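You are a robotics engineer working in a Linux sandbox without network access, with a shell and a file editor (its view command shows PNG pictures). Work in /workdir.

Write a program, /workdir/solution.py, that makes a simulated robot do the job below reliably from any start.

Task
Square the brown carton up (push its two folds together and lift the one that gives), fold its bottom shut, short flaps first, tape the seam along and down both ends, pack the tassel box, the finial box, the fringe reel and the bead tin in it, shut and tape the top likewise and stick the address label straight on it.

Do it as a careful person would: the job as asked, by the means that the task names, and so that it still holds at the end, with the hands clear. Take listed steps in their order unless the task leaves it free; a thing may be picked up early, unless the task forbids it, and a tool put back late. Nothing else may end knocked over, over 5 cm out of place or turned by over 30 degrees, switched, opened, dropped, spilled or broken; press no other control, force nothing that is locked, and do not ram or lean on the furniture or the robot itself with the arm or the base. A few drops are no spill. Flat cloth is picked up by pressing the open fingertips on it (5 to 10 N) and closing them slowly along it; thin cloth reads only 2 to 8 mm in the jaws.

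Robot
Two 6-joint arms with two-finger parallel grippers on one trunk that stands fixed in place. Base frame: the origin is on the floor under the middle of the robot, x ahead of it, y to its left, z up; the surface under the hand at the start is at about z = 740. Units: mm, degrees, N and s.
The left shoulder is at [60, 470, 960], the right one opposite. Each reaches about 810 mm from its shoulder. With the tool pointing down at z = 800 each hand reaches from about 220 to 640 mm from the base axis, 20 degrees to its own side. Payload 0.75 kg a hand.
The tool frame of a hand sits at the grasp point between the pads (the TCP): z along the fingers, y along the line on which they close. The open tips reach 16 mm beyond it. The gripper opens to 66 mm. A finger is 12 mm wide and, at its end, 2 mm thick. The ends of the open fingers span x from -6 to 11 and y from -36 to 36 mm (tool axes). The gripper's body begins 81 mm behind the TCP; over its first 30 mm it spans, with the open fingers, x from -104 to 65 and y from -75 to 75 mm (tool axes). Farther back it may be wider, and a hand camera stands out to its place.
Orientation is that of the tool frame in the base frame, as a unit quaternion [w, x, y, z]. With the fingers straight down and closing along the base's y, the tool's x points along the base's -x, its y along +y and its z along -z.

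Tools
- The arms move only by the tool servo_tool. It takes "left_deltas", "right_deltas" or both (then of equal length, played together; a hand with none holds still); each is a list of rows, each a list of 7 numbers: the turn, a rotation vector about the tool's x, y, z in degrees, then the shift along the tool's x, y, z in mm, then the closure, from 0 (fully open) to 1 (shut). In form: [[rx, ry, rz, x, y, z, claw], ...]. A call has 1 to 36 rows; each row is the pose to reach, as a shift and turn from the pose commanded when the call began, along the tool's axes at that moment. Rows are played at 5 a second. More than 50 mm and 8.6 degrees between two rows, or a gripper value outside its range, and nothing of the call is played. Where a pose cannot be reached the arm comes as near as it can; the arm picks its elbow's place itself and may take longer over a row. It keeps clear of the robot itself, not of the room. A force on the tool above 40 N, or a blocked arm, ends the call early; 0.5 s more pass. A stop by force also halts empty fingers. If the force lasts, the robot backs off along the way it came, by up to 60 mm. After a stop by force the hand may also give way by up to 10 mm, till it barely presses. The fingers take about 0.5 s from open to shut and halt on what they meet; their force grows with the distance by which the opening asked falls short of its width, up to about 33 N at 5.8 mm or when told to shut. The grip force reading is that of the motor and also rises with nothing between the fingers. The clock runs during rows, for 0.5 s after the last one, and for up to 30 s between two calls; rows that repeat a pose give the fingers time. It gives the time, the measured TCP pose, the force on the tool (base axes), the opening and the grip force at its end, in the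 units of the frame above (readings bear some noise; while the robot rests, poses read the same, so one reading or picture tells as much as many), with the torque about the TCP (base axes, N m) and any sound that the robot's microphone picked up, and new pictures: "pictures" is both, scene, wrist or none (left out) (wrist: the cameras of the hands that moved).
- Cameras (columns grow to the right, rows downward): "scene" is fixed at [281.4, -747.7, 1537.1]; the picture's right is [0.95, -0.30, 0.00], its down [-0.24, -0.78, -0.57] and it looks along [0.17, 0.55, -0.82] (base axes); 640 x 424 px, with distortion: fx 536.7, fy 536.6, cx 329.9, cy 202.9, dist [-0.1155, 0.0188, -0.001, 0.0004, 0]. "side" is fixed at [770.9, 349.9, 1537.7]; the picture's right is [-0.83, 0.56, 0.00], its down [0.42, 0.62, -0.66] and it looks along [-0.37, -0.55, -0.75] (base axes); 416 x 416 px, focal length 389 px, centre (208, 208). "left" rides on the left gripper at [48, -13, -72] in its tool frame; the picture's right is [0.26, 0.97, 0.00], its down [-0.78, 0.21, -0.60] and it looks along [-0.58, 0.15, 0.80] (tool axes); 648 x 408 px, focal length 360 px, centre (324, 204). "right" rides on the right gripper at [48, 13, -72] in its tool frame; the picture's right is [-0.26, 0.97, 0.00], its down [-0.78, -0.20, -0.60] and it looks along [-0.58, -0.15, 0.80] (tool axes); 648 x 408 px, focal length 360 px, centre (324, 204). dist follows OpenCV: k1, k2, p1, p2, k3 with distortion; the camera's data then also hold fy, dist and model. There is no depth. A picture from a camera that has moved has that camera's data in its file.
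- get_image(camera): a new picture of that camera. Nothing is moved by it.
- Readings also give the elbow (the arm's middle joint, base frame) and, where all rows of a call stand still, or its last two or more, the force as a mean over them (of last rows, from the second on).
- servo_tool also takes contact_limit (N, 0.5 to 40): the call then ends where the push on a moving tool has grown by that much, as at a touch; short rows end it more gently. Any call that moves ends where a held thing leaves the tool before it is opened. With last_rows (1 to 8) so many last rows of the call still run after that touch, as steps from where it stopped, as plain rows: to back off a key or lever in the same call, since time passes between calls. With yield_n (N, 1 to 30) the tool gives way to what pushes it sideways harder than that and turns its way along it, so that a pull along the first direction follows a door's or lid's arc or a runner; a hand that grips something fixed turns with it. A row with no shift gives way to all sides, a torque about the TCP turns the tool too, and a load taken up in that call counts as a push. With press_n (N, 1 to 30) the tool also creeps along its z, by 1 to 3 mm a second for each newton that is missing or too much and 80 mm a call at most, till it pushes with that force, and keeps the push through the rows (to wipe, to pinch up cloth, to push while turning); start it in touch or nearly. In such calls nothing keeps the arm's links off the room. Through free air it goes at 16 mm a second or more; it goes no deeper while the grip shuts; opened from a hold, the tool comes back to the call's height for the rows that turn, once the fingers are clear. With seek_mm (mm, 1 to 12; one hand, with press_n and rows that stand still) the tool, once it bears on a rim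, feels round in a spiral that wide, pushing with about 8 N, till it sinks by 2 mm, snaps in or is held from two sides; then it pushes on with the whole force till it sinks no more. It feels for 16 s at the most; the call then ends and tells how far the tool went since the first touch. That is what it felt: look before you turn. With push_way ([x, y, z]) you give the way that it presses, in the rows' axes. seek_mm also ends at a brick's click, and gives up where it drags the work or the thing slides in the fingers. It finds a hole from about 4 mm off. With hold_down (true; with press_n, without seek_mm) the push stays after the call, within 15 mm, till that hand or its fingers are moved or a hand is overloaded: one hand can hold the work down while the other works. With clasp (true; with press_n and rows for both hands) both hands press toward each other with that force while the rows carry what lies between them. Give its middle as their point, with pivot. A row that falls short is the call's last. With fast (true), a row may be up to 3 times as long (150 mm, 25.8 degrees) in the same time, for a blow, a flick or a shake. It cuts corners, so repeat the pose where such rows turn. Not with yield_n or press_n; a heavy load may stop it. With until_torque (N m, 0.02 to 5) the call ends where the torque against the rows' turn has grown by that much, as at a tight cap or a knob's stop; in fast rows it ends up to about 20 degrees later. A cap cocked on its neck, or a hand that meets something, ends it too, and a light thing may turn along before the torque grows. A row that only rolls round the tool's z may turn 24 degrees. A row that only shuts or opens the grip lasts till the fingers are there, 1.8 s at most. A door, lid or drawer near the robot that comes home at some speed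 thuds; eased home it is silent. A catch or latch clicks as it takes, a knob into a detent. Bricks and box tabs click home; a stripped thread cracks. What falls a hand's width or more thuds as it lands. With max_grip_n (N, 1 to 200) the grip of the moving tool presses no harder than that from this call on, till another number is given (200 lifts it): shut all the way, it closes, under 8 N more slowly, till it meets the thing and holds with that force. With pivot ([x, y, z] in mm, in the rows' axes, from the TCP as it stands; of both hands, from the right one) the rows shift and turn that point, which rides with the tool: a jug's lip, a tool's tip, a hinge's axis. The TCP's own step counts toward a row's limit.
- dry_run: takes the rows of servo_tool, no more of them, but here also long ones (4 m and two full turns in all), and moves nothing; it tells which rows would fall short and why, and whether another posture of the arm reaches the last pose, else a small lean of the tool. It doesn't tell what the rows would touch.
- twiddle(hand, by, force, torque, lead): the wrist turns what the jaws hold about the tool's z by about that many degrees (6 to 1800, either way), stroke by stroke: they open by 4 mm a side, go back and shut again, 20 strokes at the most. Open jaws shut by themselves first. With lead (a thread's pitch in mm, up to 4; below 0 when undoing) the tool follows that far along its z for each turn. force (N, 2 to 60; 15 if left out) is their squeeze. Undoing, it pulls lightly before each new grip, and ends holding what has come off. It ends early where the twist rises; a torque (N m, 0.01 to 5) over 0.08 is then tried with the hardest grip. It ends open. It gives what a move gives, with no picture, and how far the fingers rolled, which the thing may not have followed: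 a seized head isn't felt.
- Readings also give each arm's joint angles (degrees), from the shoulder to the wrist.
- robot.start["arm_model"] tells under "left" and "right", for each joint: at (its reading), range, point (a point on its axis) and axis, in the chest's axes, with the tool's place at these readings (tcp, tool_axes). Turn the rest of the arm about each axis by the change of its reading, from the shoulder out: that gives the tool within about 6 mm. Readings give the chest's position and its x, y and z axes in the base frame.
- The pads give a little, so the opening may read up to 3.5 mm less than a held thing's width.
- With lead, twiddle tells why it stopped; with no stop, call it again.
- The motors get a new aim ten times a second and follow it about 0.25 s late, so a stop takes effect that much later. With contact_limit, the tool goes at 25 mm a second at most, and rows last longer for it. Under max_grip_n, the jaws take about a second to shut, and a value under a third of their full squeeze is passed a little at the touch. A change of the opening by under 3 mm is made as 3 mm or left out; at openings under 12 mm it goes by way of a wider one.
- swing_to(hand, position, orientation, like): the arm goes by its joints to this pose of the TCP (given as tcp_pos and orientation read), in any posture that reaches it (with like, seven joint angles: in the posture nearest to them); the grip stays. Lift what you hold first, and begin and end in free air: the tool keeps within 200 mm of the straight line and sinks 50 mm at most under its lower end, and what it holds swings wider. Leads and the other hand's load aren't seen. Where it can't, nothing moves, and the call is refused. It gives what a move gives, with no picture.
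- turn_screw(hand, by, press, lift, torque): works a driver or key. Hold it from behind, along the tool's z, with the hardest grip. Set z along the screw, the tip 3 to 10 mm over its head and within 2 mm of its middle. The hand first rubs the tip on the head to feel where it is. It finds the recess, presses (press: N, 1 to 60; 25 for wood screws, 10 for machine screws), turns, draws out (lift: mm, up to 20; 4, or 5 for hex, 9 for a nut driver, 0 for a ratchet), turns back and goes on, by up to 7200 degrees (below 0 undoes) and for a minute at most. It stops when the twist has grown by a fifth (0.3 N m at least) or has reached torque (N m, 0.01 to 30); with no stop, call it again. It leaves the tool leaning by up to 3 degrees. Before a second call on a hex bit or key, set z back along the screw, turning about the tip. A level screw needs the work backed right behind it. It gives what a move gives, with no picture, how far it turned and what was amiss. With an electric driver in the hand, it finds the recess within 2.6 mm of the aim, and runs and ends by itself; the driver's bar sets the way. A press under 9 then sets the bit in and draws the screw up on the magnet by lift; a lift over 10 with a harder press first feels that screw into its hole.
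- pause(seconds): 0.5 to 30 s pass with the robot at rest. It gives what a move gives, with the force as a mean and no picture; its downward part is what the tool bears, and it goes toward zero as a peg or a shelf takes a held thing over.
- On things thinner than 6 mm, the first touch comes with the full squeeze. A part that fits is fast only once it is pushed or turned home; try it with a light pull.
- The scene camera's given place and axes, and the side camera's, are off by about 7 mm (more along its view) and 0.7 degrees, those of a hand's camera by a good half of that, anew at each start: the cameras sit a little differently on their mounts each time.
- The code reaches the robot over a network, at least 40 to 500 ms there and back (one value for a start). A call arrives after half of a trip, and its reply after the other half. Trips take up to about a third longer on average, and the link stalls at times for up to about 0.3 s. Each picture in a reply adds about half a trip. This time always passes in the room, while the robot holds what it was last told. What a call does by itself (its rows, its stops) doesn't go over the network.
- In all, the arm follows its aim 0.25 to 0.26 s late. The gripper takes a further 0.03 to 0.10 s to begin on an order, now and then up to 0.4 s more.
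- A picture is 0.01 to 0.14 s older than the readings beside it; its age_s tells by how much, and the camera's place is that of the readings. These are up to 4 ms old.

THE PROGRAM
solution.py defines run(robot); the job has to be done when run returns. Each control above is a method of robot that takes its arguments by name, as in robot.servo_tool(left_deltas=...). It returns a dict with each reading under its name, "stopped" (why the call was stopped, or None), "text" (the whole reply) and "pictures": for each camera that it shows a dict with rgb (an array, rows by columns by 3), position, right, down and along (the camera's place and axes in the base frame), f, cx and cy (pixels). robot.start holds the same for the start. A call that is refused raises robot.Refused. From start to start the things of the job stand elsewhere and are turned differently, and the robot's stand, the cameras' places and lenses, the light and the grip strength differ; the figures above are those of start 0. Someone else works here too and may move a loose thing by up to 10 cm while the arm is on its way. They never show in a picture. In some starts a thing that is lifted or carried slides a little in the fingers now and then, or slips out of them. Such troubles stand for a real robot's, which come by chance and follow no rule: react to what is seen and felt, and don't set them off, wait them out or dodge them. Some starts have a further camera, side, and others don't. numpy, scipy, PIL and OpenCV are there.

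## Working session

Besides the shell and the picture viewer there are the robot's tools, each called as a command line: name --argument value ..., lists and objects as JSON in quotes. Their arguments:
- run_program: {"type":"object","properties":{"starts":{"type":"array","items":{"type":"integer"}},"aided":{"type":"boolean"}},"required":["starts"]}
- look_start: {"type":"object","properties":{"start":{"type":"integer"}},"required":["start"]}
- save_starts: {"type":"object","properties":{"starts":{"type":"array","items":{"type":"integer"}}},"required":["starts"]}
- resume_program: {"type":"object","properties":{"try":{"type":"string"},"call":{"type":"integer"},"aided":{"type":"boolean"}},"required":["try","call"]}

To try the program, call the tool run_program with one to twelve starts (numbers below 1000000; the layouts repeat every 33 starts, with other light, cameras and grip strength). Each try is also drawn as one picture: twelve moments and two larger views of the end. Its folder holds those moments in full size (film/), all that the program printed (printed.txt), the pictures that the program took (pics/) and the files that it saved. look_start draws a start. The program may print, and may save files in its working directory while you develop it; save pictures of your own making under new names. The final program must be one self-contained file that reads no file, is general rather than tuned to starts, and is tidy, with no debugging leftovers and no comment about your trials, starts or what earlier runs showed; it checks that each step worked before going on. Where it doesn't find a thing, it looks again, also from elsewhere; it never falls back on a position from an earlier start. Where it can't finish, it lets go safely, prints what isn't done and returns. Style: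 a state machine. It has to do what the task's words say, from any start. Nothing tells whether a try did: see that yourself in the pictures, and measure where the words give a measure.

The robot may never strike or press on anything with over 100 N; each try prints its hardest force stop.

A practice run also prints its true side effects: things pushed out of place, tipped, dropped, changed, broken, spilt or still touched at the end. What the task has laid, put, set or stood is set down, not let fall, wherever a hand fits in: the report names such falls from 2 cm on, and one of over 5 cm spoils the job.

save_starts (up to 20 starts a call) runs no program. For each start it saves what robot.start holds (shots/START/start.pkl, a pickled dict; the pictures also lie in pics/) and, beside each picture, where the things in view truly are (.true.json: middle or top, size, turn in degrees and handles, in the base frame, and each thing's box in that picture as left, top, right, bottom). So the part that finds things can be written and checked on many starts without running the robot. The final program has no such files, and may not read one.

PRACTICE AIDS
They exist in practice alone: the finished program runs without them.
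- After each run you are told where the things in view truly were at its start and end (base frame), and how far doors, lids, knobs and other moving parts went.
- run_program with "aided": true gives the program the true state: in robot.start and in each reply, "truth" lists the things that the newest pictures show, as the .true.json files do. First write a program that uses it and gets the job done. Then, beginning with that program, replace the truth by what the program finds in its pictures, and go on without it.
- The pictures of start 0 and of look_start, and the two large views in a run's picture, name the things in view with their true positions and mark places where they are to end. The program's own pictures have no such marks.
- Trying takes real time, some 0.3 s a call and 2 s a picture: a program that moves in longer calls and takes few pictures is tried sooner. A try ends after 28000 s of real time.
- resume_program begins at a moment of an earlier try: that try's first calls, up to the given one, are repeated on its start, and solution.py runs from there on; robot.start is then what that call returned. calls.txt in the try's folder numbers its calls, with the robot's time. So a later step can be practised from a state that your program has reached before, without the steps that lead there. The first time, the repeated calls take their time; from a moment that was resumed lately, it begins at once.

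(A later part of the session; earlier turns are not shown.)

```bash
cd /workdir && cat src/30_seeing.py src/35_things.py src/38_survey.py
```

```text
# ---------------------------------------------------------------- seeing
# A thing is a set of convex parts. It is first spotted by its colour; then its outline is fitted to the pictures.

FINGERS_IN_VIEW = (((0, 78), (212, 78), (240, 115), (232, 155), (105, 408), (0, 408)),
                   ((408, 185), (425, 146), (458, 143), (648, 232), (648, 408), (428, 408)))  # open; left camera
TINTS = {"table": ((110, 205), (0.06, 0.52), 0.08), "tan": ((17, 47), (0.2, 0.6), 0.25),
         "purple": ((235, 320), (0.12, 1), 0.12), "yellow": ((45, 75), (0.15, 1), 0.2),
         "red": ((335, 14), (0.25, 1), 0.2)}  # hue, saturation, least value
ERROR_SPREAD = vec(1.5, 0.6, 0.6, 3, 1.2, 1.5, 5, 5, 3, 3, 3, 3, 0.3, 0.3, 0.3)
CELL = 2.5  # of the map of the table
MAP = np.stack(np.meshgrid(np.arange(130, 830, CELL), np.arange(-880, 520, CELL), 0.0), -1)[:, :, 0]


def covered(size, parts, margin=0):
    """The mask that convex sets of pixels cover."""
    mask = np.zeros(size, np.uint8)
    for pixels in parts:
        cv2.fillConvexPoly(mask, cv2.convexHull(np.round(np.clip(pixels, -9e3, 9e3) * 8).astype(np.int32)), 1, shift=3)
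    return cv2.dilate(mask, np.ones((2 * margin + 1,) * 2, np.uint8)) > 0


def sample(image, pixels, order=0, outside=0):
    return map_coordinates(image, [pixels[..., 1], pixels[..., 0]], order=order, cval=outside)


class Shot:
    """A picture of a hand's camera."""

    def __init__(self, arm, picture, other_balls):
        self.arm, self.joints = arm, arm.read
        axes = np.column_stack([picture[name] for name in ("right", "down", "along")])
        self.mount = arm.forward(arm.read).inverse() @ Pose(picture["position"], axes)
        self.focal, self.centre = picture["f"], vec(picture["cx"], picture["cy"]) - 0.5
        self.rgb = cv2.GaussianBlur(np.float32(picture["rgb"]) / 255, (0, 0), 0.7)
        self.hsv = cv2.cvtColor(self.rgb, cv2.COLOR_RGB2HSV)
        self.size = self.rgb.shape[:2]
        fingers = covered(self.size, [vec(*corners) for corners in FINGERS_IN_VIEW])[:, ::-arm.side]
        self.free = ~fingers & ~self.cover([block(middle, [1.8 * radius] * 3) for middle, radius in zip(*other_balls)], 6)

    def camera(self):
        errors = self.arm.errors
        return self.arm.true_pose(self.joints) @ Pose(self.mount.p + errors[9:12], turn(errors[12:]) @ self.mount.R)

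    def depth(self, points):
        return self.camera().inverse()(points)[..., 2]

    def project(self, points, camera=None):
        local = (camera or self.camera()).inverse()(points)
        return self.focal * local[..., :2] / np.maximum(local[..., 2:], 20) + self.centre

    def cover(self, parts, margin=0):
        camera = self.camera()
        ahead = [part for part in parts if camera.inverse()(part)[:, 2].max() > 30]
        return covered(self.size, [self.project(part, camera) for part in ahead], margin)

    def tinted(self, tint):
        hue, saturation, value = np.moveaxis(self.hsv, 2, 0)
        if tint == "white":
            table = np.median(np.append(value[self.tinted("table")], 0.6))
            return (value > 0.45 + 0.55 * table) & (saturation < 0.25)
        if tint == "not white":
            return ~self.tinted("white")
        if tint == "pale":  # glare bleaches yellow
            return self.tinted("white") | self.tinted("yellow")
        (low, high), (weakest, strongest), darkest = TINTS[tint]
        return ((hue - low) % 360 <= (high - low) % 360) & (saturation >= weakest) & (saturation <= strongest) & (value >= darkest)

    def beside(self, things):
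        """Where the picture is free of the robot and of these things."""
        return self.free & ~self.cover([part for thing in things for part in thing.parts()], 3)


class Look:
    """How a kind of thing shows.

    Its shape gives convex parts for x, y, yaw and `more` values, each a usual value and its spread; the last `loose`
    parts are too rough to be fitted. It is spotted by marks of a tint on a ground, at one of its yaws.
    """

    def __init__(self, shape, marks, tint, yaws, more=(), ground="table", loose=0):
        self.shape, self.marks, self.tint, self.yaws = shape, marks, tint, yaws
        self.more, self.ground, self.loose = np.reshape(more, (-1, 2)), ground, loose


class Thing:
    """A thing of some look at some place."""

    def __init__(self, look, x, y, yaw):
        self.look = look
        self.guess = vec(x, y, yaw, *look.more[:, 0])
        self.spread = vec(100, 100, 30 if len(look.yaws) > 1 else 0.01, *look.more[:, 1])
        self.values = self.guess.copy()

    def parts(self):
        return self.look.shape(*self.values)

    @property
    def place(self):
        return on_table(*self.values[:3])


def on_table(x, y, yaw):
    return Pose((x, y, TABLE), rot_z(yaw))


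def rigid(*parts):
    """The shape of a thing whose parts are given round the middle of its foot."""
    return lambda x, y, yaw: [on_table(x, y, yaw)(part) for part in parts]


def tint_maps(shots, height, tints, others):
    """For the cells of the map at a height: whether any picture shows them, and the share in which they have each tint."""
    counts, *votes = np.zeros((1 + len(tints), *MAP.shape[:2]), np.float32)
    for shot in shots:
        pixels = shot.project(MAP + height * UP)
        seen = sample(shot.beside(others), pixels) & (shot.depth(MAP + height * UP) > 30)
        counts += seen
        for tint, vote in zip(tints, votes):
            vote += seen & sample(shot.tinted(tint), pixels)
    return [np.minimum(counts, 1), *(vote / np.maximum(counts, 1) for vote in votes)]


def spot(shots, look, others=(), count=3):
    """The things of a look where its marks fit the pictures best, each with a score of up to 1."""
    def mean(image, mask):
        return cv2.filter2D(image, -1, mask / mask.sum(), borderType=cv2.BORDER_CONSTANT)

    height = TABLE + np.mean([mark[:, 2].max() for mark in look.marks])
    seen, own, ground = tint_maps(shots, height, (look.tint, look.ground), others)
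    half = int(max(np.linalg.norm(mark[:, :2], axis=1).max() for mark in look.marks) / CELL) + 9
    scores = []
    for yaw in look.yaws:
        outline = [(mark @ rot_z(yaw).T)[:, :2] / CELL + half for mark in look.marks]
        inside, near, far = (covered((2 * half + 1,) * 2, outline, margin) for margin in (0, 2, 7))
        scores.append(mean(own, inside) * mean(ground - own, far & ~near) / np.maximum(mean(seen, far & ~near), 0.5))
    best, found = np.max(scores, axis=0), []
    for _ in range(count):
        _, score, _, (column, row) = cv2.minMaxLoc(best)
        yaw = look.yaws[np.argmax([image[row, column] for image in scores])]
        found.append((score, Thing(look, *MAP[row, column, :2], yaw)))
        cv2.circle(best, (column, row), 14, 0, -1)
    return found


class Sighting:
    """Where a picture shows the outline of a thing, sought within a reach in pixels of where it should be."""

    def __init__(self, shot, thing, reach, others=()):
        self.shot, self.thing = shot, thing
        parts = thing.parts()
        corners = np.vstack(parts)
        pixels, depths = shot.project(corners), shot.depth(corners)
        ends, shares, first = [np.zeros((0, 2), int)], [np.zeros(0)], 0
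        for part in parts[:len(parts) - thing.look.loose]:
            hull = first + cv2.convexHull(np.float32(pixels[first:first + len(part)]), returnPoints=False).ravel()
            first += len(part)
            for a, b in zip(hull, np.roll(hull, -1)):
                length = np.linalg.norm(pixels[b] - pixels[a])
                if min(depths[[a, b]]) > 50 and length > 3:
                    count = max(int(length / 8), 1)
                    ends.append(np.tile((a, b), (count, 1)))
                    shares.append((np.arange(count) + 0.5) / count)
        self.ends, self.shares = np.vstack(ends), np.concatenate(shares)
        along = pixels[self.ends[:, 1]] - pixels[self.ends[:, 0]]
        self.normals = along[:, ::-1] * (1, -1) / np.linalg.norm(along, axis=1, keepdims=True)
        self.found = shot.project(self.points(corners))
        free, own = shot.beside(others), shot.cover(parts[:1] if thing.look.tint == "white" else parts)
        self.keep(np.all([sample(free & ~own, self.found + step * self.normals) for step in (2.5, 5)], axis=0))
        self.sought = len(self.found)
        self.search(reach, free)

    def keep(self, which):
        self.ends, self.shares, self.normals, self.found = (
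            field[which] for field in (self.ends, self.shares, self.normals, self.found))

    def search(self, reach, free):
        """Moves each point to the nearest step from the thing to its ground, and there to the colour between them."""
        shot = self.shot
        ground = shot.tinted("not white" if self.thing.look.tint == "white" else self.thing.look.ground)
        steps = np.arange(-reach - 3, reach + 4)
        lines = self.found[:, None] + (steps[:, None] + 0.5) * self.normals[:, None]
        outside, inside = (sliding_window_view(sample(mask & free, lines), 7, axis=1) for mask in (ground, ~ground))
        edges = inside[..., :3].all(2) & outside[..., 3:].all(2)
        nearest = np.argmin(np.abs(steps[3:-3]) + 1e3 * ~edges, axis=1)
        self.found = self.found + steps[3:-3][nearest, None] * self.normals
        self.keep(edges.any(1))
        fine = np.arange(-3, 3.1, 0.5)
        for _ in range(2):
            lines = self.found[:, None] + fine[:, None] * self.normals[:, None]
            colours = np.stack([sample(shot.rgb[..., channel], lines, 1) for channel in range(3)], -1)
            step = colours[:, 0] - colours[:, -1]
            share = ((colours - colours[:, -1:]) * step[:, None]).sum(2) / ((step ** 2).sum(1, keepdims=True) + 1e-6)
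            self.found = self.found + (np.clip(share, 0, 1).sum(1, keepdims=True) - len(fine) / 2) / 2 * self.normals

    def points(self, corners):
        shares = self.shares[:, None]
        return (1 - shares) * corners[self.ends[:, 0]] + shares * corners[self.ends[:, 1]]

    def misses(self, camera=None, corners=None):
        """By how many pixels the thing's outline lies outside what the picture shows."""
        points = self.points(np.vstack(self.thing.parts()) if corners is None else corners)
        return ((self.shot.project(points, camera) - self.found) * self.normals).sum(1)


def nudged(values, compute):
    """What is computed with each of the values made a hundredth greater in turn."""
    results = []
    for i in range(len(values)):
        values[i] += 0.01
        results.append(compute())
        values[i] -= 0.01
    return results


def adjust(sightings, scale, arms=()):
    """Moves the things, and the errors of these arms, till the outlines fit; misses beyond the scale count little."""
    sightings = [sighting for sighting in sightings if len(sighting.found)]
    unknowns = {arm: (arm.errors, np.zeros(len(ERROR_SPREAD)), ERROR_SPREAD) for arm in arms}
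    unknowns.update({s.thing: (s.thing.values, s.thing.guess, s.thing.spread) for s in sightings})
    if not sightings:
        return
    bounds = np.cumsum([0, *(len(values) for values, _, _ in unknowns.values())])
    columns = {owner: np.arange(low, high) for owner, low, high in zip(unknowns, bounds, bounds[1:])}
    for _ in range(3):
        values, guess, spread = (np.concatenate(field) for field in zip(*unknowns.values()))
        matrix, slope = np.diag(spread ** -2.0), (values - guess) / spread ** 2
        shapes = {thing: [np.vstack(parts) for parts in (thing.parts(), *nudged(thing.values, thing.parts))]
                  for thing in {s.thing for s in sightings}}
        cameras = {shot: [shot.camera(), *(nudged(shot.arm.errors, shot.camera) if shot.arm in arms else ())]
                   for shot in {s.shot for s in sightings}}
        for s in sightings:
            (camera, *other_cameras), (corners, *other_corners) = cameras[s.shot], shapes[s.thing]
            misses = s.misses(camera, corners)
            changes = 100 * (np.array([*(s.misses(camera, other) for other in other_corners),
                                       *(s.misses(other, corners) for other in other_cameras)]) - misses)
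            which = np.r_[columns[s.thing], columns.get(s.shot.arm, np.zeros(0, int))]
            weighted = changes / (1 + (misses / scale) ** 2) / max(scale, 1.5) ** 2
            matrix[np.ix_(which, which)] += weighted @ changes.T
            slope[which] += weighted @ misses
        step = np.linalg.solve(matrix, slope)
        for owner, (values, _, _) in unknowns.items():
            values -= step[columns[owner]]


def fit(shots, things, reaches=(24, 12, 6, 4), arms=(), others=()):
    """Fits things to pictures, coarse to fine; gives the last sightings."""
    for reach in reaches:
        sightings = [Sighting(shot, thing, reach, [other for other in (*things, *others) if other is not thing])
                     for shot in shots for thing in things]
        adjust(sightings, reach / 4, arms)
    return sightings


def agreement(sightings):
    """The number of outline points that lie where the pictures show an edge, and their share."""
    near = sum(int((np.abs(sighting.misses()) < 2).sum()) for sighting in sightings)
    return near, near / max(sum(sighting.sought for sighting in sightings), 1)


def locate(shots, look, others=(), expected=None):
    """The thing of this look that the pictures show, or None; it is first sought where it is expected."""
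    def worth(thing):
        near, share = agreement(fit(shots, [thing], (30, 15, 8, 4), others=others))
        return share * min(near / 20, 1)

    if expected is not None:
        thing = Thing(look, *expected)
        if worth(thing) > 0.6:
            return thing
    rated = [(worth(thing), score, thing) for score, thing in spot(shots, look, others) if score > 0.12]
    return max(((fitting * score, thing) for fitting, score, thing in rated if fitting > 0.55),
               key=lambda pair: pair[0], default=(0, None))[1]


def view(arm, eye, target, roll=0.0):
    """The hand's pose that has its camera at the eye, with the target between and above the fingertips."""
    along, right = unit((-0.58, -0.15 * arm.side, 0.8)), unit((-0.26 * arm.side, 0.97, 0))
    mount = Pose((48, 13 * arm.side, -72), axes_zy(along, np.cross(along, right)))
    sight = vec(*target) - vec(*eye)
    outward = heading(azimuth(vec(*target) - arm.shoulder) + roll)
    return Pose(eye, axes_zy(sight, outward + UP)) @ Pose((0, 0, 0), rot_x(-10)) @ mount.inverse()
# ---------------------------------------------------------------- the things of the job
# The carton's frame: origin amid the walls, x to the left wall, y to the back wall, z to the top.
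# Any other thing's frame: origin amid its foot, x along its length, z up.

LENGTH, WIDTH, CARD, FLAP, SLOT = 240.0, 170.0, 3.5, 85.0, 3.0  # inside measures; the card's thickness
LONG_HINGE, SHORT_HINGE = 51.0, 47.0  # from the walls' middle
STANDING = {"bottom": 876.0, "top": 792.5}  # the height of the walls' middle with that end up
FLAT = 2.0  # degrees between the walls of the flat carton
GOODS = {"tassel box": (90, 48, 30), "finial box": (75, 45, 35), "fringe reel": (54, 54, 38), "bead tin": (54, 54, 34)}
LABEL = (114.5, 76.5, 75.0)  # the third is its height on the feeder; its x runs from the free end onto the feeder


def carton_parts(carton, wall=90.0, top=(0, 0, 0, 0), bottom=(0, 0, 0, 0)):
    """Walls and flaps, going round from the front over the left; a flap's angle is 0 in line with its wall."""
    parts = []
    for i, way in enumerate((0, 180 - wall, 180, -wall)):
        length, depth, hinge = (WIDTH, LENGTH, SHORT_HINGE) if i % 2 else (LENGTH, WIDTH, LONG_HINGE)
        inward = heading((180 - wall, 180, -wall, 0)[i])
        side = carton @ Pose(-depth / 2 * inward, rot_z(way)) @ Pose((0, -CARD / 2, 0))
        parts.append(side(block((0, 0, 0), (length, CARD, 2 * hinge))))
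        for sign, angle in ((1, top[i]), (-1, bottom[i])):
            flap = side @ Pose((0, 0, sign * hinge), rot_x(-sign * angle))
            parts.append(flap(block((0, 0, sign * FLAP / 2), (length - 2 * SLOT, CARD, FLAP))))
    return parts


def pose_of(stance):
    """A stance is x, y, z, yaw and the roll about the carton's length."""
    return Pose(stance[:3], rot_z(stance[3]) @ rot_x(stance[4]))


def lying_stance(x, y, yaw, wall):
    """That of the carton whose front wall lies on the table, with its middle at x, y."""
    c, s = cos_sin(wall)
    return vec(*on_table(x, y, yaw)((-c * WIDTH / 2, 0, CARD + s * WIDTH / 2)), yaw, 90)


def lying_look(wall, spread):
    def shape(x, y, yaw, wall):
        return carton_parts(pose_of(lying_stance(x, y, yaw, wall)), wall)

    c, s = cos_sin(wall)
    marks = [block((-c * WIDTH / 2, 0, 5), (LENGTH + c * WIDTH, 268, 10 + s * WIDTH))]
    return Look(shape, marks, "tan", range(45, 136, 3), [(wall, spread)])


def standing_look(end, short, long):
    """The carton with that end up and its flaps there at about these angles."""
    def shape(x, y, yaw, wall, *flaps):
        return carton_parts(Pose((x, y, STANDING[end]), rot_z(yaw)), wall, flaps, [90 * (end == "top")] * 4)

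    marks = [block((0, 0, STANDING[end] - TABLE), (LENGTH, WIDTH, 1))]
    return Look(shape, marks, "tan", range(70, 161, 6), [(90, 2), *[(long, 6), (short, 4)] * 2])


def good_look(name, tint):
    length, width, height = size = GOODS[name]
    part = (block if length > width else drum)((0, 0, height / 2), size)
    if tint == "white":
        part = drum((0, 0, height), (length - 2, width - 2, 0.1))
    return Look(rigid(part), [part], tint, range(0, 180, 10 if length > width else 180))


GUN_HANDLE = np.vstack([block((-91.3, -17, 29), size) for size in ((122.5, 22, 26), (122.5, 16, 32))])
GUN_PARTS = (drum((35.5, 10.5, 29), (108, 108, 49)), GUN_HANDLE, drum((140.5, -49.5, 29), (23.5, 23.5, 52)),
             block((-10, -4, 2), (76, 62, 4)), block((102, -22, 27), (70, 56, 54)))
LABEL_SHEET = block((0, 0, 0), (*LABEL[:2], 0.1))
FEEDER_PARTS = (LABEL_SHEET + LABEL[2] * UP, block((26, 0, LABEL[2] / 2), (118, 120, LABEL[2] - 1)))
LOOKS = {"carton": lying_look(FLAT, 0.3),
         "label": Look(rigid(*FEEDER_PARTS), FEEDER_PARTS[:1], "white", range(-85, 91, 5), ground="not white", loose=1),
         "tape gun": Look(rigid(*GUN_PARTS), [drum((35.5, 10.5, 29), (72, 72, 50)), GUN_HANDLE], "red", range(-90, 91, 5), loose=2),
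         "tassel box": good_look("tassel box", "purple"), "fringe reel": good_look("fringe reel", "tan"),
         "finial box": good_look("finial box", "pale"), "bead tin": good_look("bead tin", "white")}
# ---------------------------------------------------------------- looking round

SURVEY = (  # for the left and the right camera: its place, the spot on the table that it looks at, its roll
    (((280, 230, 1300), (390, 0), 120), ((450, -510, 1300), (430, -400), -120)),
    (((280, 240, 1260), (370, 180), 90), ((330, -250, 1300), (510, -170), -120)),
    (((400, 20, 1010), (490, -110), 90), ((500, -380, 1180), (390, -110), -120)),
    (((490, 160, 1020), (410, -10), 120), ((390, -370, 1040), (490, -310), -150)),
    (((250, 320, 1000), (470, -100), -150), ((490, -200, 1010), (440, -120), 30)),
    (((350, 50, 1050), (450, 90), -120), ((270, -620, 1010), (400, -180), -120)),
    (((440, 340, 990), (450, -120), 150), ((250, -140, 990), (450, -230), 60)))
LOOKOUTS = {"left": ((330, 290), (540, 230), (340, 60), (540, 20), (400, -130)),
            "right": ((540, -640), (420, -520), (520, -330), (400, -130))}  # spots that are searched from above


def snap(robot, arm):
    other = robot.left if arm is robot.right else robot.right
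    return Shot(arm, robot.link.get_image(camera=arm.name)["pictures"][arm.name], other.balls(other.read))


def look_from(robot, **poses):
    robot.travel(**{name: [Way(pose, OPENING)] for name, pose in poses.items()})
    return [snap(robot, robot.arms[name]) for name in poses]


def best_view(robot, arm, eye, target):
    """Of the hand's poses with the camera at the eye, the one that suits the arm."""
    def worth(pose):
        q = arm.best_track([pose])[0]
        return min(arm.room(q), q[4] - 10, robot.clearance(arm, q) / 2, 20) - np.abs(q - arm.goal).max() / 30

    return max((view(arm, eye, target, roll) for roll in range(-180, 180, 30)), key=worth)


def overview(robot, arm, spot, height=480):
    """The hand's pose for a look down on a spot (x, y) of the table."""
    target = vec(*spot[:2], TABLE)
    back = (arm.shoulder - target) * (1, 1, 0)
    return best_view(robot, arm, target + unit(back) * max(np.linalg.norm(back) - 430, 60) + height * UP, target)


def carton_view(robot, arm, middle):
    """The hand's pose for a look at the carton from its own side."""
    return best_view(robot, arm, vec(middle[0] - 40, middle[1] - 360 * arm.side, middle[2] + 340), middle)


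def calibrate(shots, arms):
    """Finds the errors of the arms' readings: those with which all pictures agree on where the things lie."""
    spotted = {name: spot(shots[:4], LOOKS[name], count=1)[0] for name in ("carton", "label", "tassel box", "fringe reel")}
    things = [thing for name, (score, thing) in spotted.items() if name == "carton" or score > 0.45]
    fit(shots[:4], things, (48, 32), arms)
    for count in range(4, len(shots) + 1, 2):
        fit(shots[:count], things, (24, 12), arms)
    if agreement(fit(shots, things[:1], (6,), arms, things))[1] < 0.6:
        raise Trouble("the pictures do not agree on a flat carton")
    seen = {"carton": things[0]}
    for name in [name for name in LOOKS if name not in seen]:
        thing = locate([shot for shot in shots if shot.camera().R[2, 2] < -0.75], LOOKS[name], list(seen.values()))
        if thing:
            seen[name] = thing
    fit(shots, list(seen.values()), (6, 4, 4), arms)
    return seen
```

```bash
cd /workdir && cat src/40_carton.py src/50_tape.py src/60_goods.py src/70_label.py
```

```text
# ---------------------------------------------------------------- handling the carton
# The seam's frame: origin amid the upper opening at the long flaps' hinges, x along the seam, z up.

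CLASP = 18.0  # N
CRADLE = 22.0  # degrees from the carton's length at which a hand meets a corner


def seam_of(carton):
    return Pose(carton.p + LONG_HINGE * UP, rot_z(carton.yaw))


def raised(way, by):
    return Way(way.pose.shifted(by * UP), gap=way.gap)


def place_carton(robot, carton, top=FLAP, bottom=0.0):
    """Tells the robot where the carton stands, with so much of its flaps standing out at either opening."""
    half = (LENGTH / 2 + CARD, WIDTH / 2 + CARD, LONG_HINGE + (top + bottom) / 2)
    robot.things["carton"] = Box(carton @ Pose((0, 0, (top - bottom) / 2)), half)


def carry_carton(robot, start, end, height, way, styles, force, say=None):
    """Takes the carton between both hands from one pose to the other; each hand holds in the style that suits it."""
    def worth(arm, style):
        track = arm.best_track([way(arm, carton, 0, *style) for carton in (start, *between[::2], end)])
        free = min(robot.clearance(arm, q, leave_out=("carton",)) for q in track)
        measures = vec(arm.track_room(track), 0.7 * free, np.abs(track[:, 4]).min() - 5)
        return min(*measures, 15) + np.minimum(measures, 40).sum() / 100

    def both(carton, push=0.0, out=0.0, **pace):
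        poses = {name: way(arm, carton, out, *chosen[name]) for name, arm in robot.arms.items()}
        across = unit(poses["right"]((0, 0, TIP)) - poses["left"]((0, 0, TIP)))
        return {"left": Way(poses["left"], OPENING, push * across), "right": Way(poses["right"], OPENING, -push * across), **pace}

    shift, angle = start.apart(end)
    between = [start.blend(end, t) for t in np.linspace(0, 1, int(max(angle / 5.5, shift / 14)) + 2)]
    between = [Pose((*carton.p[:2], height), carton.R) for carton in between]
    chosen = {name: max(styles, key=lambda style: worth(arm, style)) for name, arm in robot.arms.items()}
    carrying = [both(carton, force) for carton in between]
    if say: print(chosen,[worth(a,chosen[n]) for n,a in robot.arms.items()])
    robot.travel(**{name: [leg[name] for leg in (both(start, out=25), *carrying, both(end))] for name in HANDS})
    legs=[both(start, speed=40), both(start, force, rows=3), both(between[0], force, speed=80), *carrying[1:],
               both(end.shifted(min(height - end.p[2], 15) * UP), force, speed=100), both(end, force, speed=30),
               both(end, rows=3), both(end, out=25, speed=50)]
    if say:
        for a,b in ((0,-4),): robot.move(*legs[a:b]); say(str(b))
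        legs=legs[-4:]
    robot.move(*legs)


def turn_carton(robot, start, end, twists, spot, say=None):
    """Clasps the carton at a spot (y, z) of its end walls, lifts it and turns it about its length.

    Only fingers that are nearly square to the wall bear on their rubber; the twists are about the carton's x.
    """
    def way(arm, carton, out, roll, twist):
        point = (-arm.side * (LENGTH / 2 + CARD + 1 + out), *spot)
        downward = (carton.R @ rot_x(twist))[2, 2]
        return carton @ tip_at(point, rot_x(twist) @ aim(90 - 90 * arm.side, 90 - 12 * downward, roll))

    carry_carton(robot, start, end, 925, way, list(product((0, 180), twists)), CLASP, say)


def slide_carton(robot, start, end, force, say=None):
    """Cradles two opposite corners of the standing carton between open fingers and slides it over the table."""
    def way(arm, carton, out, pitch, roll):
        hand = Pose(carton.p + 22 * UP, rot_z(carton.yaw + 90 + 90 * arm.side))
        c, s = cos_sin(CRADLE)
        corner = vec(LENGTH / 2 + CARD, -WIDTH / 2 - CARD, 0)
        point = corner + OPENING / 2 * vec(-s, c, 0) + (out + 6 * cos_sin(pitch)[1]) * heading(-CRADLE)
        return hand @ tip_at(point, aim(180 - CRADLE, 90 - pitch, roll))

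    carry_carton(robot, start, end, start.p[2], way, list(product((15, 24, 32), (0, 180))), force, say)


def flap_way(seam, inward, angle, radius, axes, off, gap, push=0.0, along=0.0):
    """Fingertips on the outside of the flap that folds towards the azimuth `inward` of the seam's frame."""
    n = heading(inward)
    hinge = -n * LENGTH / 2 + (SHORT_HINGE - LONG_HINGE) * UP if inward % 180 == 0 else -n * WIDTH / 2
    c, s = cos_sin(angle)
    outward = s * UP - c * n
    point = hinge + radius * (s * n + c * UP) + (CARD + off) * outward + vec(along, 0, 0)
    return Way(seam @ tip_at(point, axes), gap=gap, push=-push * seam.R @ outward)


def play(robot, legs, **options):
    """Travels to the first leg and plays the others."""
    robot.travel(**{name: [leg[name] for leg in legs if name in leg] for name in HANDS if name in legs[0]})
    return robot.move(*legs[1:], **options)


def fold_short_flaps(robot, seam):
    """Bends both short flaps right down inside, so that they spring back to about level."""
    def both(angle, off=None, push=1.0):
        lean = np.interp(angle, (60, 90, 168), (35, 30, 1))
        off = np.interp(angle, (60, 168), (3, 6)) if off is None else off
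        push *= np.interp(angle, (0, 25, 110, 168), (0, 3, 4, 7))
        return {"left": flap_way(seam, 180, angle, 50, aim(180, lean), off, 20, push),
                "right": flap_way(seam, 0, angle, 50, aim(0, lean, 180), off, 20, push)}

    above = {name: raised(way, 75) for name, way in both(0, 35).items()}
    down = [both(angle) for angle in (*range(0, 166, 15), 168)]
    robot.travel(**{name: [above[name], *(leg[name] for leg in down)] for name in HANDS})
    robot.move(both(0, 20))
    robot.move(*down, speed=50, spin=20)
    robot.move(*(both(angle, push=0) for angle in range(150, 44, -15)),
               {name: raised(way, 70) for name, way in both(45).items()}, speed=90)


def long_way(seam, name, angle, radius=66, push=0.0, off=4.0):
    """The left hand folds the long flap on the far side, the right hand the near one."""
    inward, towards = (90, 155) if name == "left" else (-90, -25)
    return flap_way(seam, inward, angle, radius, aim(towards, 55), off, 0, push)


def hold_way(seam, height, gap, push=0.0):
    """The left fingertips astride the seam, on both long flaps."""
    return Way(seam @ tip_at((50, 0, height + 7), aim(180, 40)), gap=gap, push=-push * UP)


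def fold_long_flaps(robot, seam, say=lambda t: None):
    """Starts each long flap while the other hand backs the carton up, low on its flap; then folds both flat."""
    def both(left, right):
        return {"left": long_way(seam, "left", *left), "right": long_way(seam, "right", *right)}

    above = {name: raised(long_way(seam, name, 0, off=25), 60) for name in HANDS}
    first = [both((0, 36, 0), (0, 66, 0)), both((4, 36, 5), (10, 66, 5)), both((8, 36, 9), (20, 66, 9)),
             both((8, 36, 8), (35, 66, 9)), both((6, 36, 6), (50, 66, 9)), both((4, 36, 3), (60, 66, 9))]
    second = [both((0, 66, 0), (45, 36, 5)), both((10, 66, 5), (45, 36, 8)), both((20, 66, 9), (45, 36, 12)),
              both((35, 66, 9), (45, 36, 11)), both((50, 66, 9), (50, 45, 10))]
    flat = [both((angle, 66, 9), (angle, 66, 9)) for angle in (62, 76, 90)]
    robot.travel(left=[above["left"], *(leg["left"] for leg in first + flat), hold_way(seam, 0, 34)],
                 right=[above["right"], *(leg["right"] for leg in first + flat)])
    robot.move(both((0, 36, 0, 15), (0, 66, 0, 15)))
    robot.move(*first, speed=45); say('first')
    robot.move(*second, speed=45); say('second')
    robot.move(*flat, speed=45); say('flat')
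    robot.go(robot.left, *(long_way(seam, "left", angle, push=push) for angle, push in ((70, 5), (45, 0), (30, 0))),
             hold_way(seam, 70, OPENING), speed=90)
    robot.go(robot.left, hold_way(seam, 45, OPENING), hold_way(seam, 20, 50, 5), hold_way(seam, 0, 34, 10), speed=50)
    right = long_way(seam, "right", 90)
    robot.move({"left": hold_way(seam, 0, 34, 22), "right": right, "rows": 4},
               {"right": Way(right.pose.shifted(seam.R @ vec(-70, 30, 100)))})
# ---------------------------------------------------------------- the tape gun
# The gun's frame, as it lies on its side: x to the nose, z up.

ROLLER = vec(141.5, -50.5, 0)
ROLLER_RADIUS = 12.0
GUN_WEIGHT = 4.5
HANDLE_HOLD = (-42, -17, -11)


def gun_grip(arm, gun):
    """The hand's pose in the gun's frame and the joints for it, with the wrist bent the way that taping needs."""
    for lean, twist in ((lean, twist) for lean in (36, 43, 29, 50) for twist in (0, 3, -3, 6, -6)):
        tracks = arm.postures([gun @ tip_at(HANDLE_HOLD, aim(twist, lean, 180))])
        q = max((track[0] for track in tracks), key=lambda q: q[4])
        if q[4] > 15 and arm.room(q) > 5:
            return tip_at(HANDLE_HOLD, aim(0, lean, 180)), q
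    raise Trouble("the tape gun is out of reach")


def take_gun(robot, gun):
    arm = robot.right
    grip, q = gun_grip(arm, gun)
    robot.reach({"right": Way(arm.hover(q, 200), OPENING)})
    robot.go(arm, *(arm.hover(q, height) for height in (120, 60, 25, 0)), speed=120)
    robot.set_gap(arm, 0, rows=5)
    arm.load, arm.point = (GUN_WEIGHT, grip.inverse()((10, 0, 0))), grip.inverse()(ROLLER)
    robot.go(arm, *(arm.hover(q, height) for height in (25, 60, 120, 250)), speed=120)
    return grip, q


def roller_way(seam, grip, x, z, tilt, normal=0.0, press=0.0, pull=0.0):
    """The roller's axis at x, z from the middle of the shut face, the handle `tilt` over the way it goes."""
    c, s = cos_sin(tilt)
    axes = np.array([[-c, -s, 0], [0, 0, 1], [-s, c, 0]])
    gun = Pose(vec(x, -3, z + CARD / 2) - axes @ ROLLER, axes)
    c, s = cos_sin(normal)
    return Way(seam @ gun @ grip, push=seam.R @ (press * vec(c, 0, -s) + pull * vec(s, 0, c)))


def steady_way(seam, height, push=0.0, brace=0.0):
    """The left fingertips on the far long flap, out of the gun's way."""
    return Way(seam @ tip_at((75, -62, height + 7), aim(125, 48)), gap=20, push=seam.R @ vec(brace, 0, -push))


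def tape_seam(robot, seam, grip, say=lambda t: None):
    """One strip: up the right end, along the seam and down the left end, where lifting the gun cuts it.

    The gun twists in the fingers unless it pushes lengthwise, so it is turned in the air at each edge.
    """
    def roller(*spec):
        return roller_way(seam, grip, *spec)

    left, right = robot.left, robot.right
    wall, leg, top = LENGTH / 2 + CARD + ROLLER_RADIUS, -60, ROLLER_RADIUS
    robot.travel(right=[roller(-175, 90, 110), roller(-wall, leg, 132), roller(0, top, 80), roller(wall, leg, 28)])
    robot.go(right, roller(-165, 0, 125), roller(-150, leg, 132))
    robot.heard.clear()
    holding = left.pose((0, 0, TIP))
    robot.move({"right": roller(-wall, leg, 132)},
               {"right": roller(-wall, leg, 132, 0, 11), "rows": 4},
               {"right": roller(-wall, 0, 144, 0, 11)}, speed=30); say('wall')
    robot.move({"right": roller(-126, 14, 144, 0, 5)},
               {"right": roller(-116, 26, 138)}, speed=30); say('edge')
    along = seam.R[:, 0]
    seam = seam.shifted(along * 0.6 * np.clip((left.pose((0, 0, TIP)) - holding) @ along, -12, 12))
    robot.go(right, roller(-112, 27, 84), roller(-111, 23, 84)); say('air')
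    robot.move({"right": roller(-111, top, 84, 90, 6), "rows": 5}, {"rows": 2},
               {"right": roller(-10, top, 80, 90, 6, 1)}, speed=40); say('mid')
    longer = (seam.inverse() @ right.pose @ grip.inverse())(ROLLER)[2] - top - CARD / 2
    grip = grip.shifted(vec(-np.clip(longer, -6, 6), 0, 0))
    robot.go(left, hold_way(seam, 30, 34), steady_way(seam, 30), steady_way(seam, 0), speed=100)
    robot.move({"left": steady_way(seam, 0, 22), "rows": 3}, {"right": roller(110, top, 78, 90, 7, 1)},
               {"right": roller(128, 9, 78, 90, 7, 1)}, {"right": roller(146, 6, 78)}, speed=40); say('far')
    robot.go(right, roller(146, -4, 18)); say('air')
    robot.move({"right": roller(wall, -4, 18), "rows": 2},
               {"right": roller(wall, -4, 18, 180, 11), "left": steady_way(seam, 0, 22, 2), "rows": 5}, {"rows": 2}, speed=30); say('touch')
    robot.move({"right": roller(wall, leg, 28, 180, 11)}, {"rows": 2}, speed=30); say('down')
    unbroken = "rip" in robot.heard and "snap" not in robot.heard
    robot.move({"right": roller(148, leg + 5, 32), "left": steady_way(seam, 0, 10), "rows": 3},
               {"right": roller(168, -20, 45)}, {"right": roller(165, 45, 55)}, {"right": roller(90, 110, 70)},
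               {"right": roller(-20, 140, 85), "left": steady_way(seam, 80)}, speed=120)
    return unbroken


def return_gun(robot, q):
    arm = robot.right
    robot.reach({"right": Way(arm.hover(q, 250))})
    robot.go(arm, *(arm.hover(q, height) for height in (120, 60, 25)), speed=120)
    robot.go(arm, arm.hover(q, 0), speed=30)
    arm.load, arm.point = (0.0, np.zeros(3)), vec(0, 0, TIP)
    robot.move({"right": Way(gap=OPENING), "rows": 4})
    robot.go(arm, *(arm.hover(q, height) for height in (25, 60, 120, 200)), speed=120)
# ---------------------------------------------------------------- the goods

GENTLE_GRIP, FULL_GRIP = 12, 200
HOLD_DEPTH = 25.0  # how far the fingertips reach down a good's sides
HOLD_LEAN = 15.0
FLOOR = TABLE + 2 * CARD


def note_good(robot, name, place):
    size = vec(*GOODS[name])
    robot.things[name] = Box(place @ Pose((0, 0, size[2] / 2)), size / 2)


def good_way(name, place, above=0.0, gap=None, tilt=0.0):
    return Way(place @ tip_at((0, 0, GOODS[name][2] - HOLD_DEPTH + above), aim(0, HOLD_LEAN + tilt)), gap=gap)


def grip_turns(name):
    """The turns about the vertical in which the hand can take a good."""
    length, width, _ = GOODS[name]
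    return range(0, 360, 180 if length > width else 15)


def best_grip(robot, name, place):
    """The good's place, turned so that the fingers are clear of its neighbours and the wrist has room."""
    arm = robot.left

    def worth(turned):
        tracks = arm.postures([good_way(name, turned, above).pose for above in (0, 60)])
        track = max(tracks, key=lambda track: track[0][4])
        gap = min(robot.clearance(arm, track[0], robot.right.goal, leave_out=(name, "table")), 15)
        return min(arm.track_room(track), 15) + 2 * gap - abs(wrap(turned.yaw + 60)) / 30

    return max((place @ Pose((0, 0, 0), rot_z(angle)) for angle in grip_turns(name)), key=worth)


def pick(robot, name, place):
    """Takes a good with the left hand and lifts it a little; tells whether it is held."""
    arm = robot.left
    length, width, height = GOODS[name]
    place = best_grip(robot, name, place)
    robot.travel(left=[good_way(name, place, 50, OPENING), good_way(name, place)])
    robot.go(arm, good_way(name, place), speed=70)
    robot.move({"left": Way(gap=0)}, {"rows": 5}, max_grip_n=GENTLE_GRIP)
    robot.things.pop(name, None)
    robot.go(arm, good_way(name, place, 60), speed=100)
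    arm.carried = np.array([(x, 0, TIP - HOLD_DEPTH + height / 2, width * 0.6) for x in (-length / 4, length / 4)])
    return abs(arm.gap - width) < 6


def let_go(robot, gap):
    robot.left.carried = np.zeros((0, 4))
    robot.left.gap_goal = robot.left.gap
    robot.move({"left": Way(gap=gap)}, {"rows": 3}, max_grip_n=FULL_GRIP)


def put(robot, name, place):
    arm = robot.left
    place = best_grip(robot, name, place)
    robot.travel(left=[good_way(name, place, 50), good_way(name, place)])
    robot.move({"left": good_way(name, place, 10), "speed": 100}, {"left": good_way(name, place, -2), "speed": 30})
    let_go(robot, OPENING)
    robot.go(arm, good_way(name, place, 50), speed=100)
    note_good(robot, name, place)


def shove(robot, floor, side, start, end, gap, say):
    """Pushes a box to a long wall with the back of an opening finger; the hand's body keeps to the middle."""
    def way(across, height, gap):
        axes = rot_x(np.degrees(np.arctan2(across, 112))) @ aim(0, HOLD_LEAN)
        return Way(floor @ tip_at((0, side * across, height), rot_z(0) @ axes if side > 0 else rot_x(-2 * np.degrees(np.arctan2(across, 112))) @ axes), gap=gap)

    robot.go(robot.left, way(0, 50, None), way(start, 50, 0), speed=60); say('over')
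    robot.move({"left": way(start, 12, 0), "speed": 70}); say('down')
    robot.move({"left": way((start + end) / 2, 12, gap / 2), "rows": 5}); say('half')
    robot.move({"left": way(end, 12, gap), "rows": 5}, {"rows": 1}); say('pushed')
    robot.move({"left": way(0, 50, 40), "speed": 70})


def stow(robot, name, carton, say):
    """Sets the good that is held into the carton.

    The boxes go along the long walls and the round goods on one another between them,
    which leaves the short flaps room to be bent down inside.
    """
    arm = robot.left
    floor = Pose((*carton.p[:2], FLOOR), rot_z(carton.yaw + 180))
    length, width, _ = GOODS[name]
    side = {"tassel box": 1, "finial box": -1}.get(name, 0)
    level = {"fringe reel": -CARD, "bead tin": GOODS["fringe reel"][2] - CARD}.get(name, 0)
    place = floor @ Pose((0, 5 * side if side else -1.5, level))
    column = [good_way(name, place, above, tilt=above * 0.07) for above in np.linspace(215 - level, 12, 5)]
    robot.travel(left=column)
    robot.go(arm, *column[1:], speed=90); say('in')
    robot.go(arm, good_way(name, place, -2), speed=30); say('set')
    let_go(robot, arm.gap + 12); say('open')
    if side:
        shove(robot, floor, side, 5 - width / 2 - 10, WIDTH / 2 - width - 34, 52, say)
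    robot.go(arm, *(Way(way.pose) for way in column[-2::-1]), speed=120); say('out')
# ---------------------------------------------------------------- the label
# The label's frame: origin amid it, x along it from the end that stands out over the feeder, z up.

LABEL_HEIGHT = 815.0
LABEL_HOLD = 14.0  # how far the fingertips reach onto the free end
LABEL_PITCH = 12.0
LABEL_SPOT = Pose((8, -41, CARD / 2), rot_z(180))  # in the seam's frame: on the far long flap, along the seam


def label_grip(robot, label, spot):
    """The left hand's pose in the label's frame: one finger over its free end and one under it."""
    def worth(grip):
        path = [label, label @ Pose((-55, 0, 8)), label @ Pose((-80, 0, 110)), spot.shifted(90 * UP)]
        track = arm.best_track([place @ grip for place in path])
        free = min(robot.clearance(arm, q, leave_out=("table", "feeder")) for q in track)
        return min(arm.track_room(track), free, 15) - abs(azimuth(grip.R[:, 2])) / 20

    arm = robot.left
    return max((tip_at((LABEL_HOLD - LABEL[0] / 2, 0, 0), rot_y(LABEL_PITCH) @ aim(skew, 90, roll))
                for skew, roll in product(range(-50, 31, 10), (90, -90))), key=worth)


def take_label(robot, label, grip):
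    def way(back, up, gap=None):
        return Way(label @ Pose((-back, 0, up)) @ grip, gap)

    arm = robot.left
    robot.travel(left=[way(35, 0, 26), way(0, 0), way(80, 110)])
    robot.go(arm, way(0, 0), speed=40)
    robot.set_gap(arm, 0, rows=4)
    robot.go(arm, way(55, 8), way(75, 35), speed=40)
    robot.go(arm, way(80, 110), speed=90)


def rub_way(spot, along, height, push=0.0):
    return Way(spot @ tip_at((along, 0, height + 3), aim(180, 30)), gap=40, push=-push * UP)


def stick_label(robot, spot, grip, say):
    """Lays the label down; the right hand pins its far end while the left one slips out, then rubs it on."""
    def way(back, up, gap=None):
        return Way(spot @ Pose((-back, 0, up)) @ grip, gap)

    left, right = robot.left, robot.right
    robot.travel(right=[rub_way(spot, 90, 90), rub_way(spot, -50, 0)])
    robot.go(left, way(0, 90), speed=100)
    robot.go(left, way(-2, 50), way(0, 22), speed=40); say('laid')
    robot.go(right, rub_way(spot, 42, 25), speed=100)
    robot.move({"right": rub_way(spot, 42, 0)}, {"right": rub_way(spot, 42, 0, 7), "rows": 3}, speed=30); say('pinned')
    robot.move({"left": way(0, 28, 14), "rows": 3}); say('opened')
    robot.go(left, way(30, 28), way(60, 45), speed=30); say('out')
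    robot.go(left, way(110, 110), speed=100)
    robot.go(right, rub_way(spot, -50, 0, 7), speed=40); say('rubbed')
    robot.go(right, rub_way(spot, -50, 0), rub_way(spot, -40, 70), speed=80); say('off')
```

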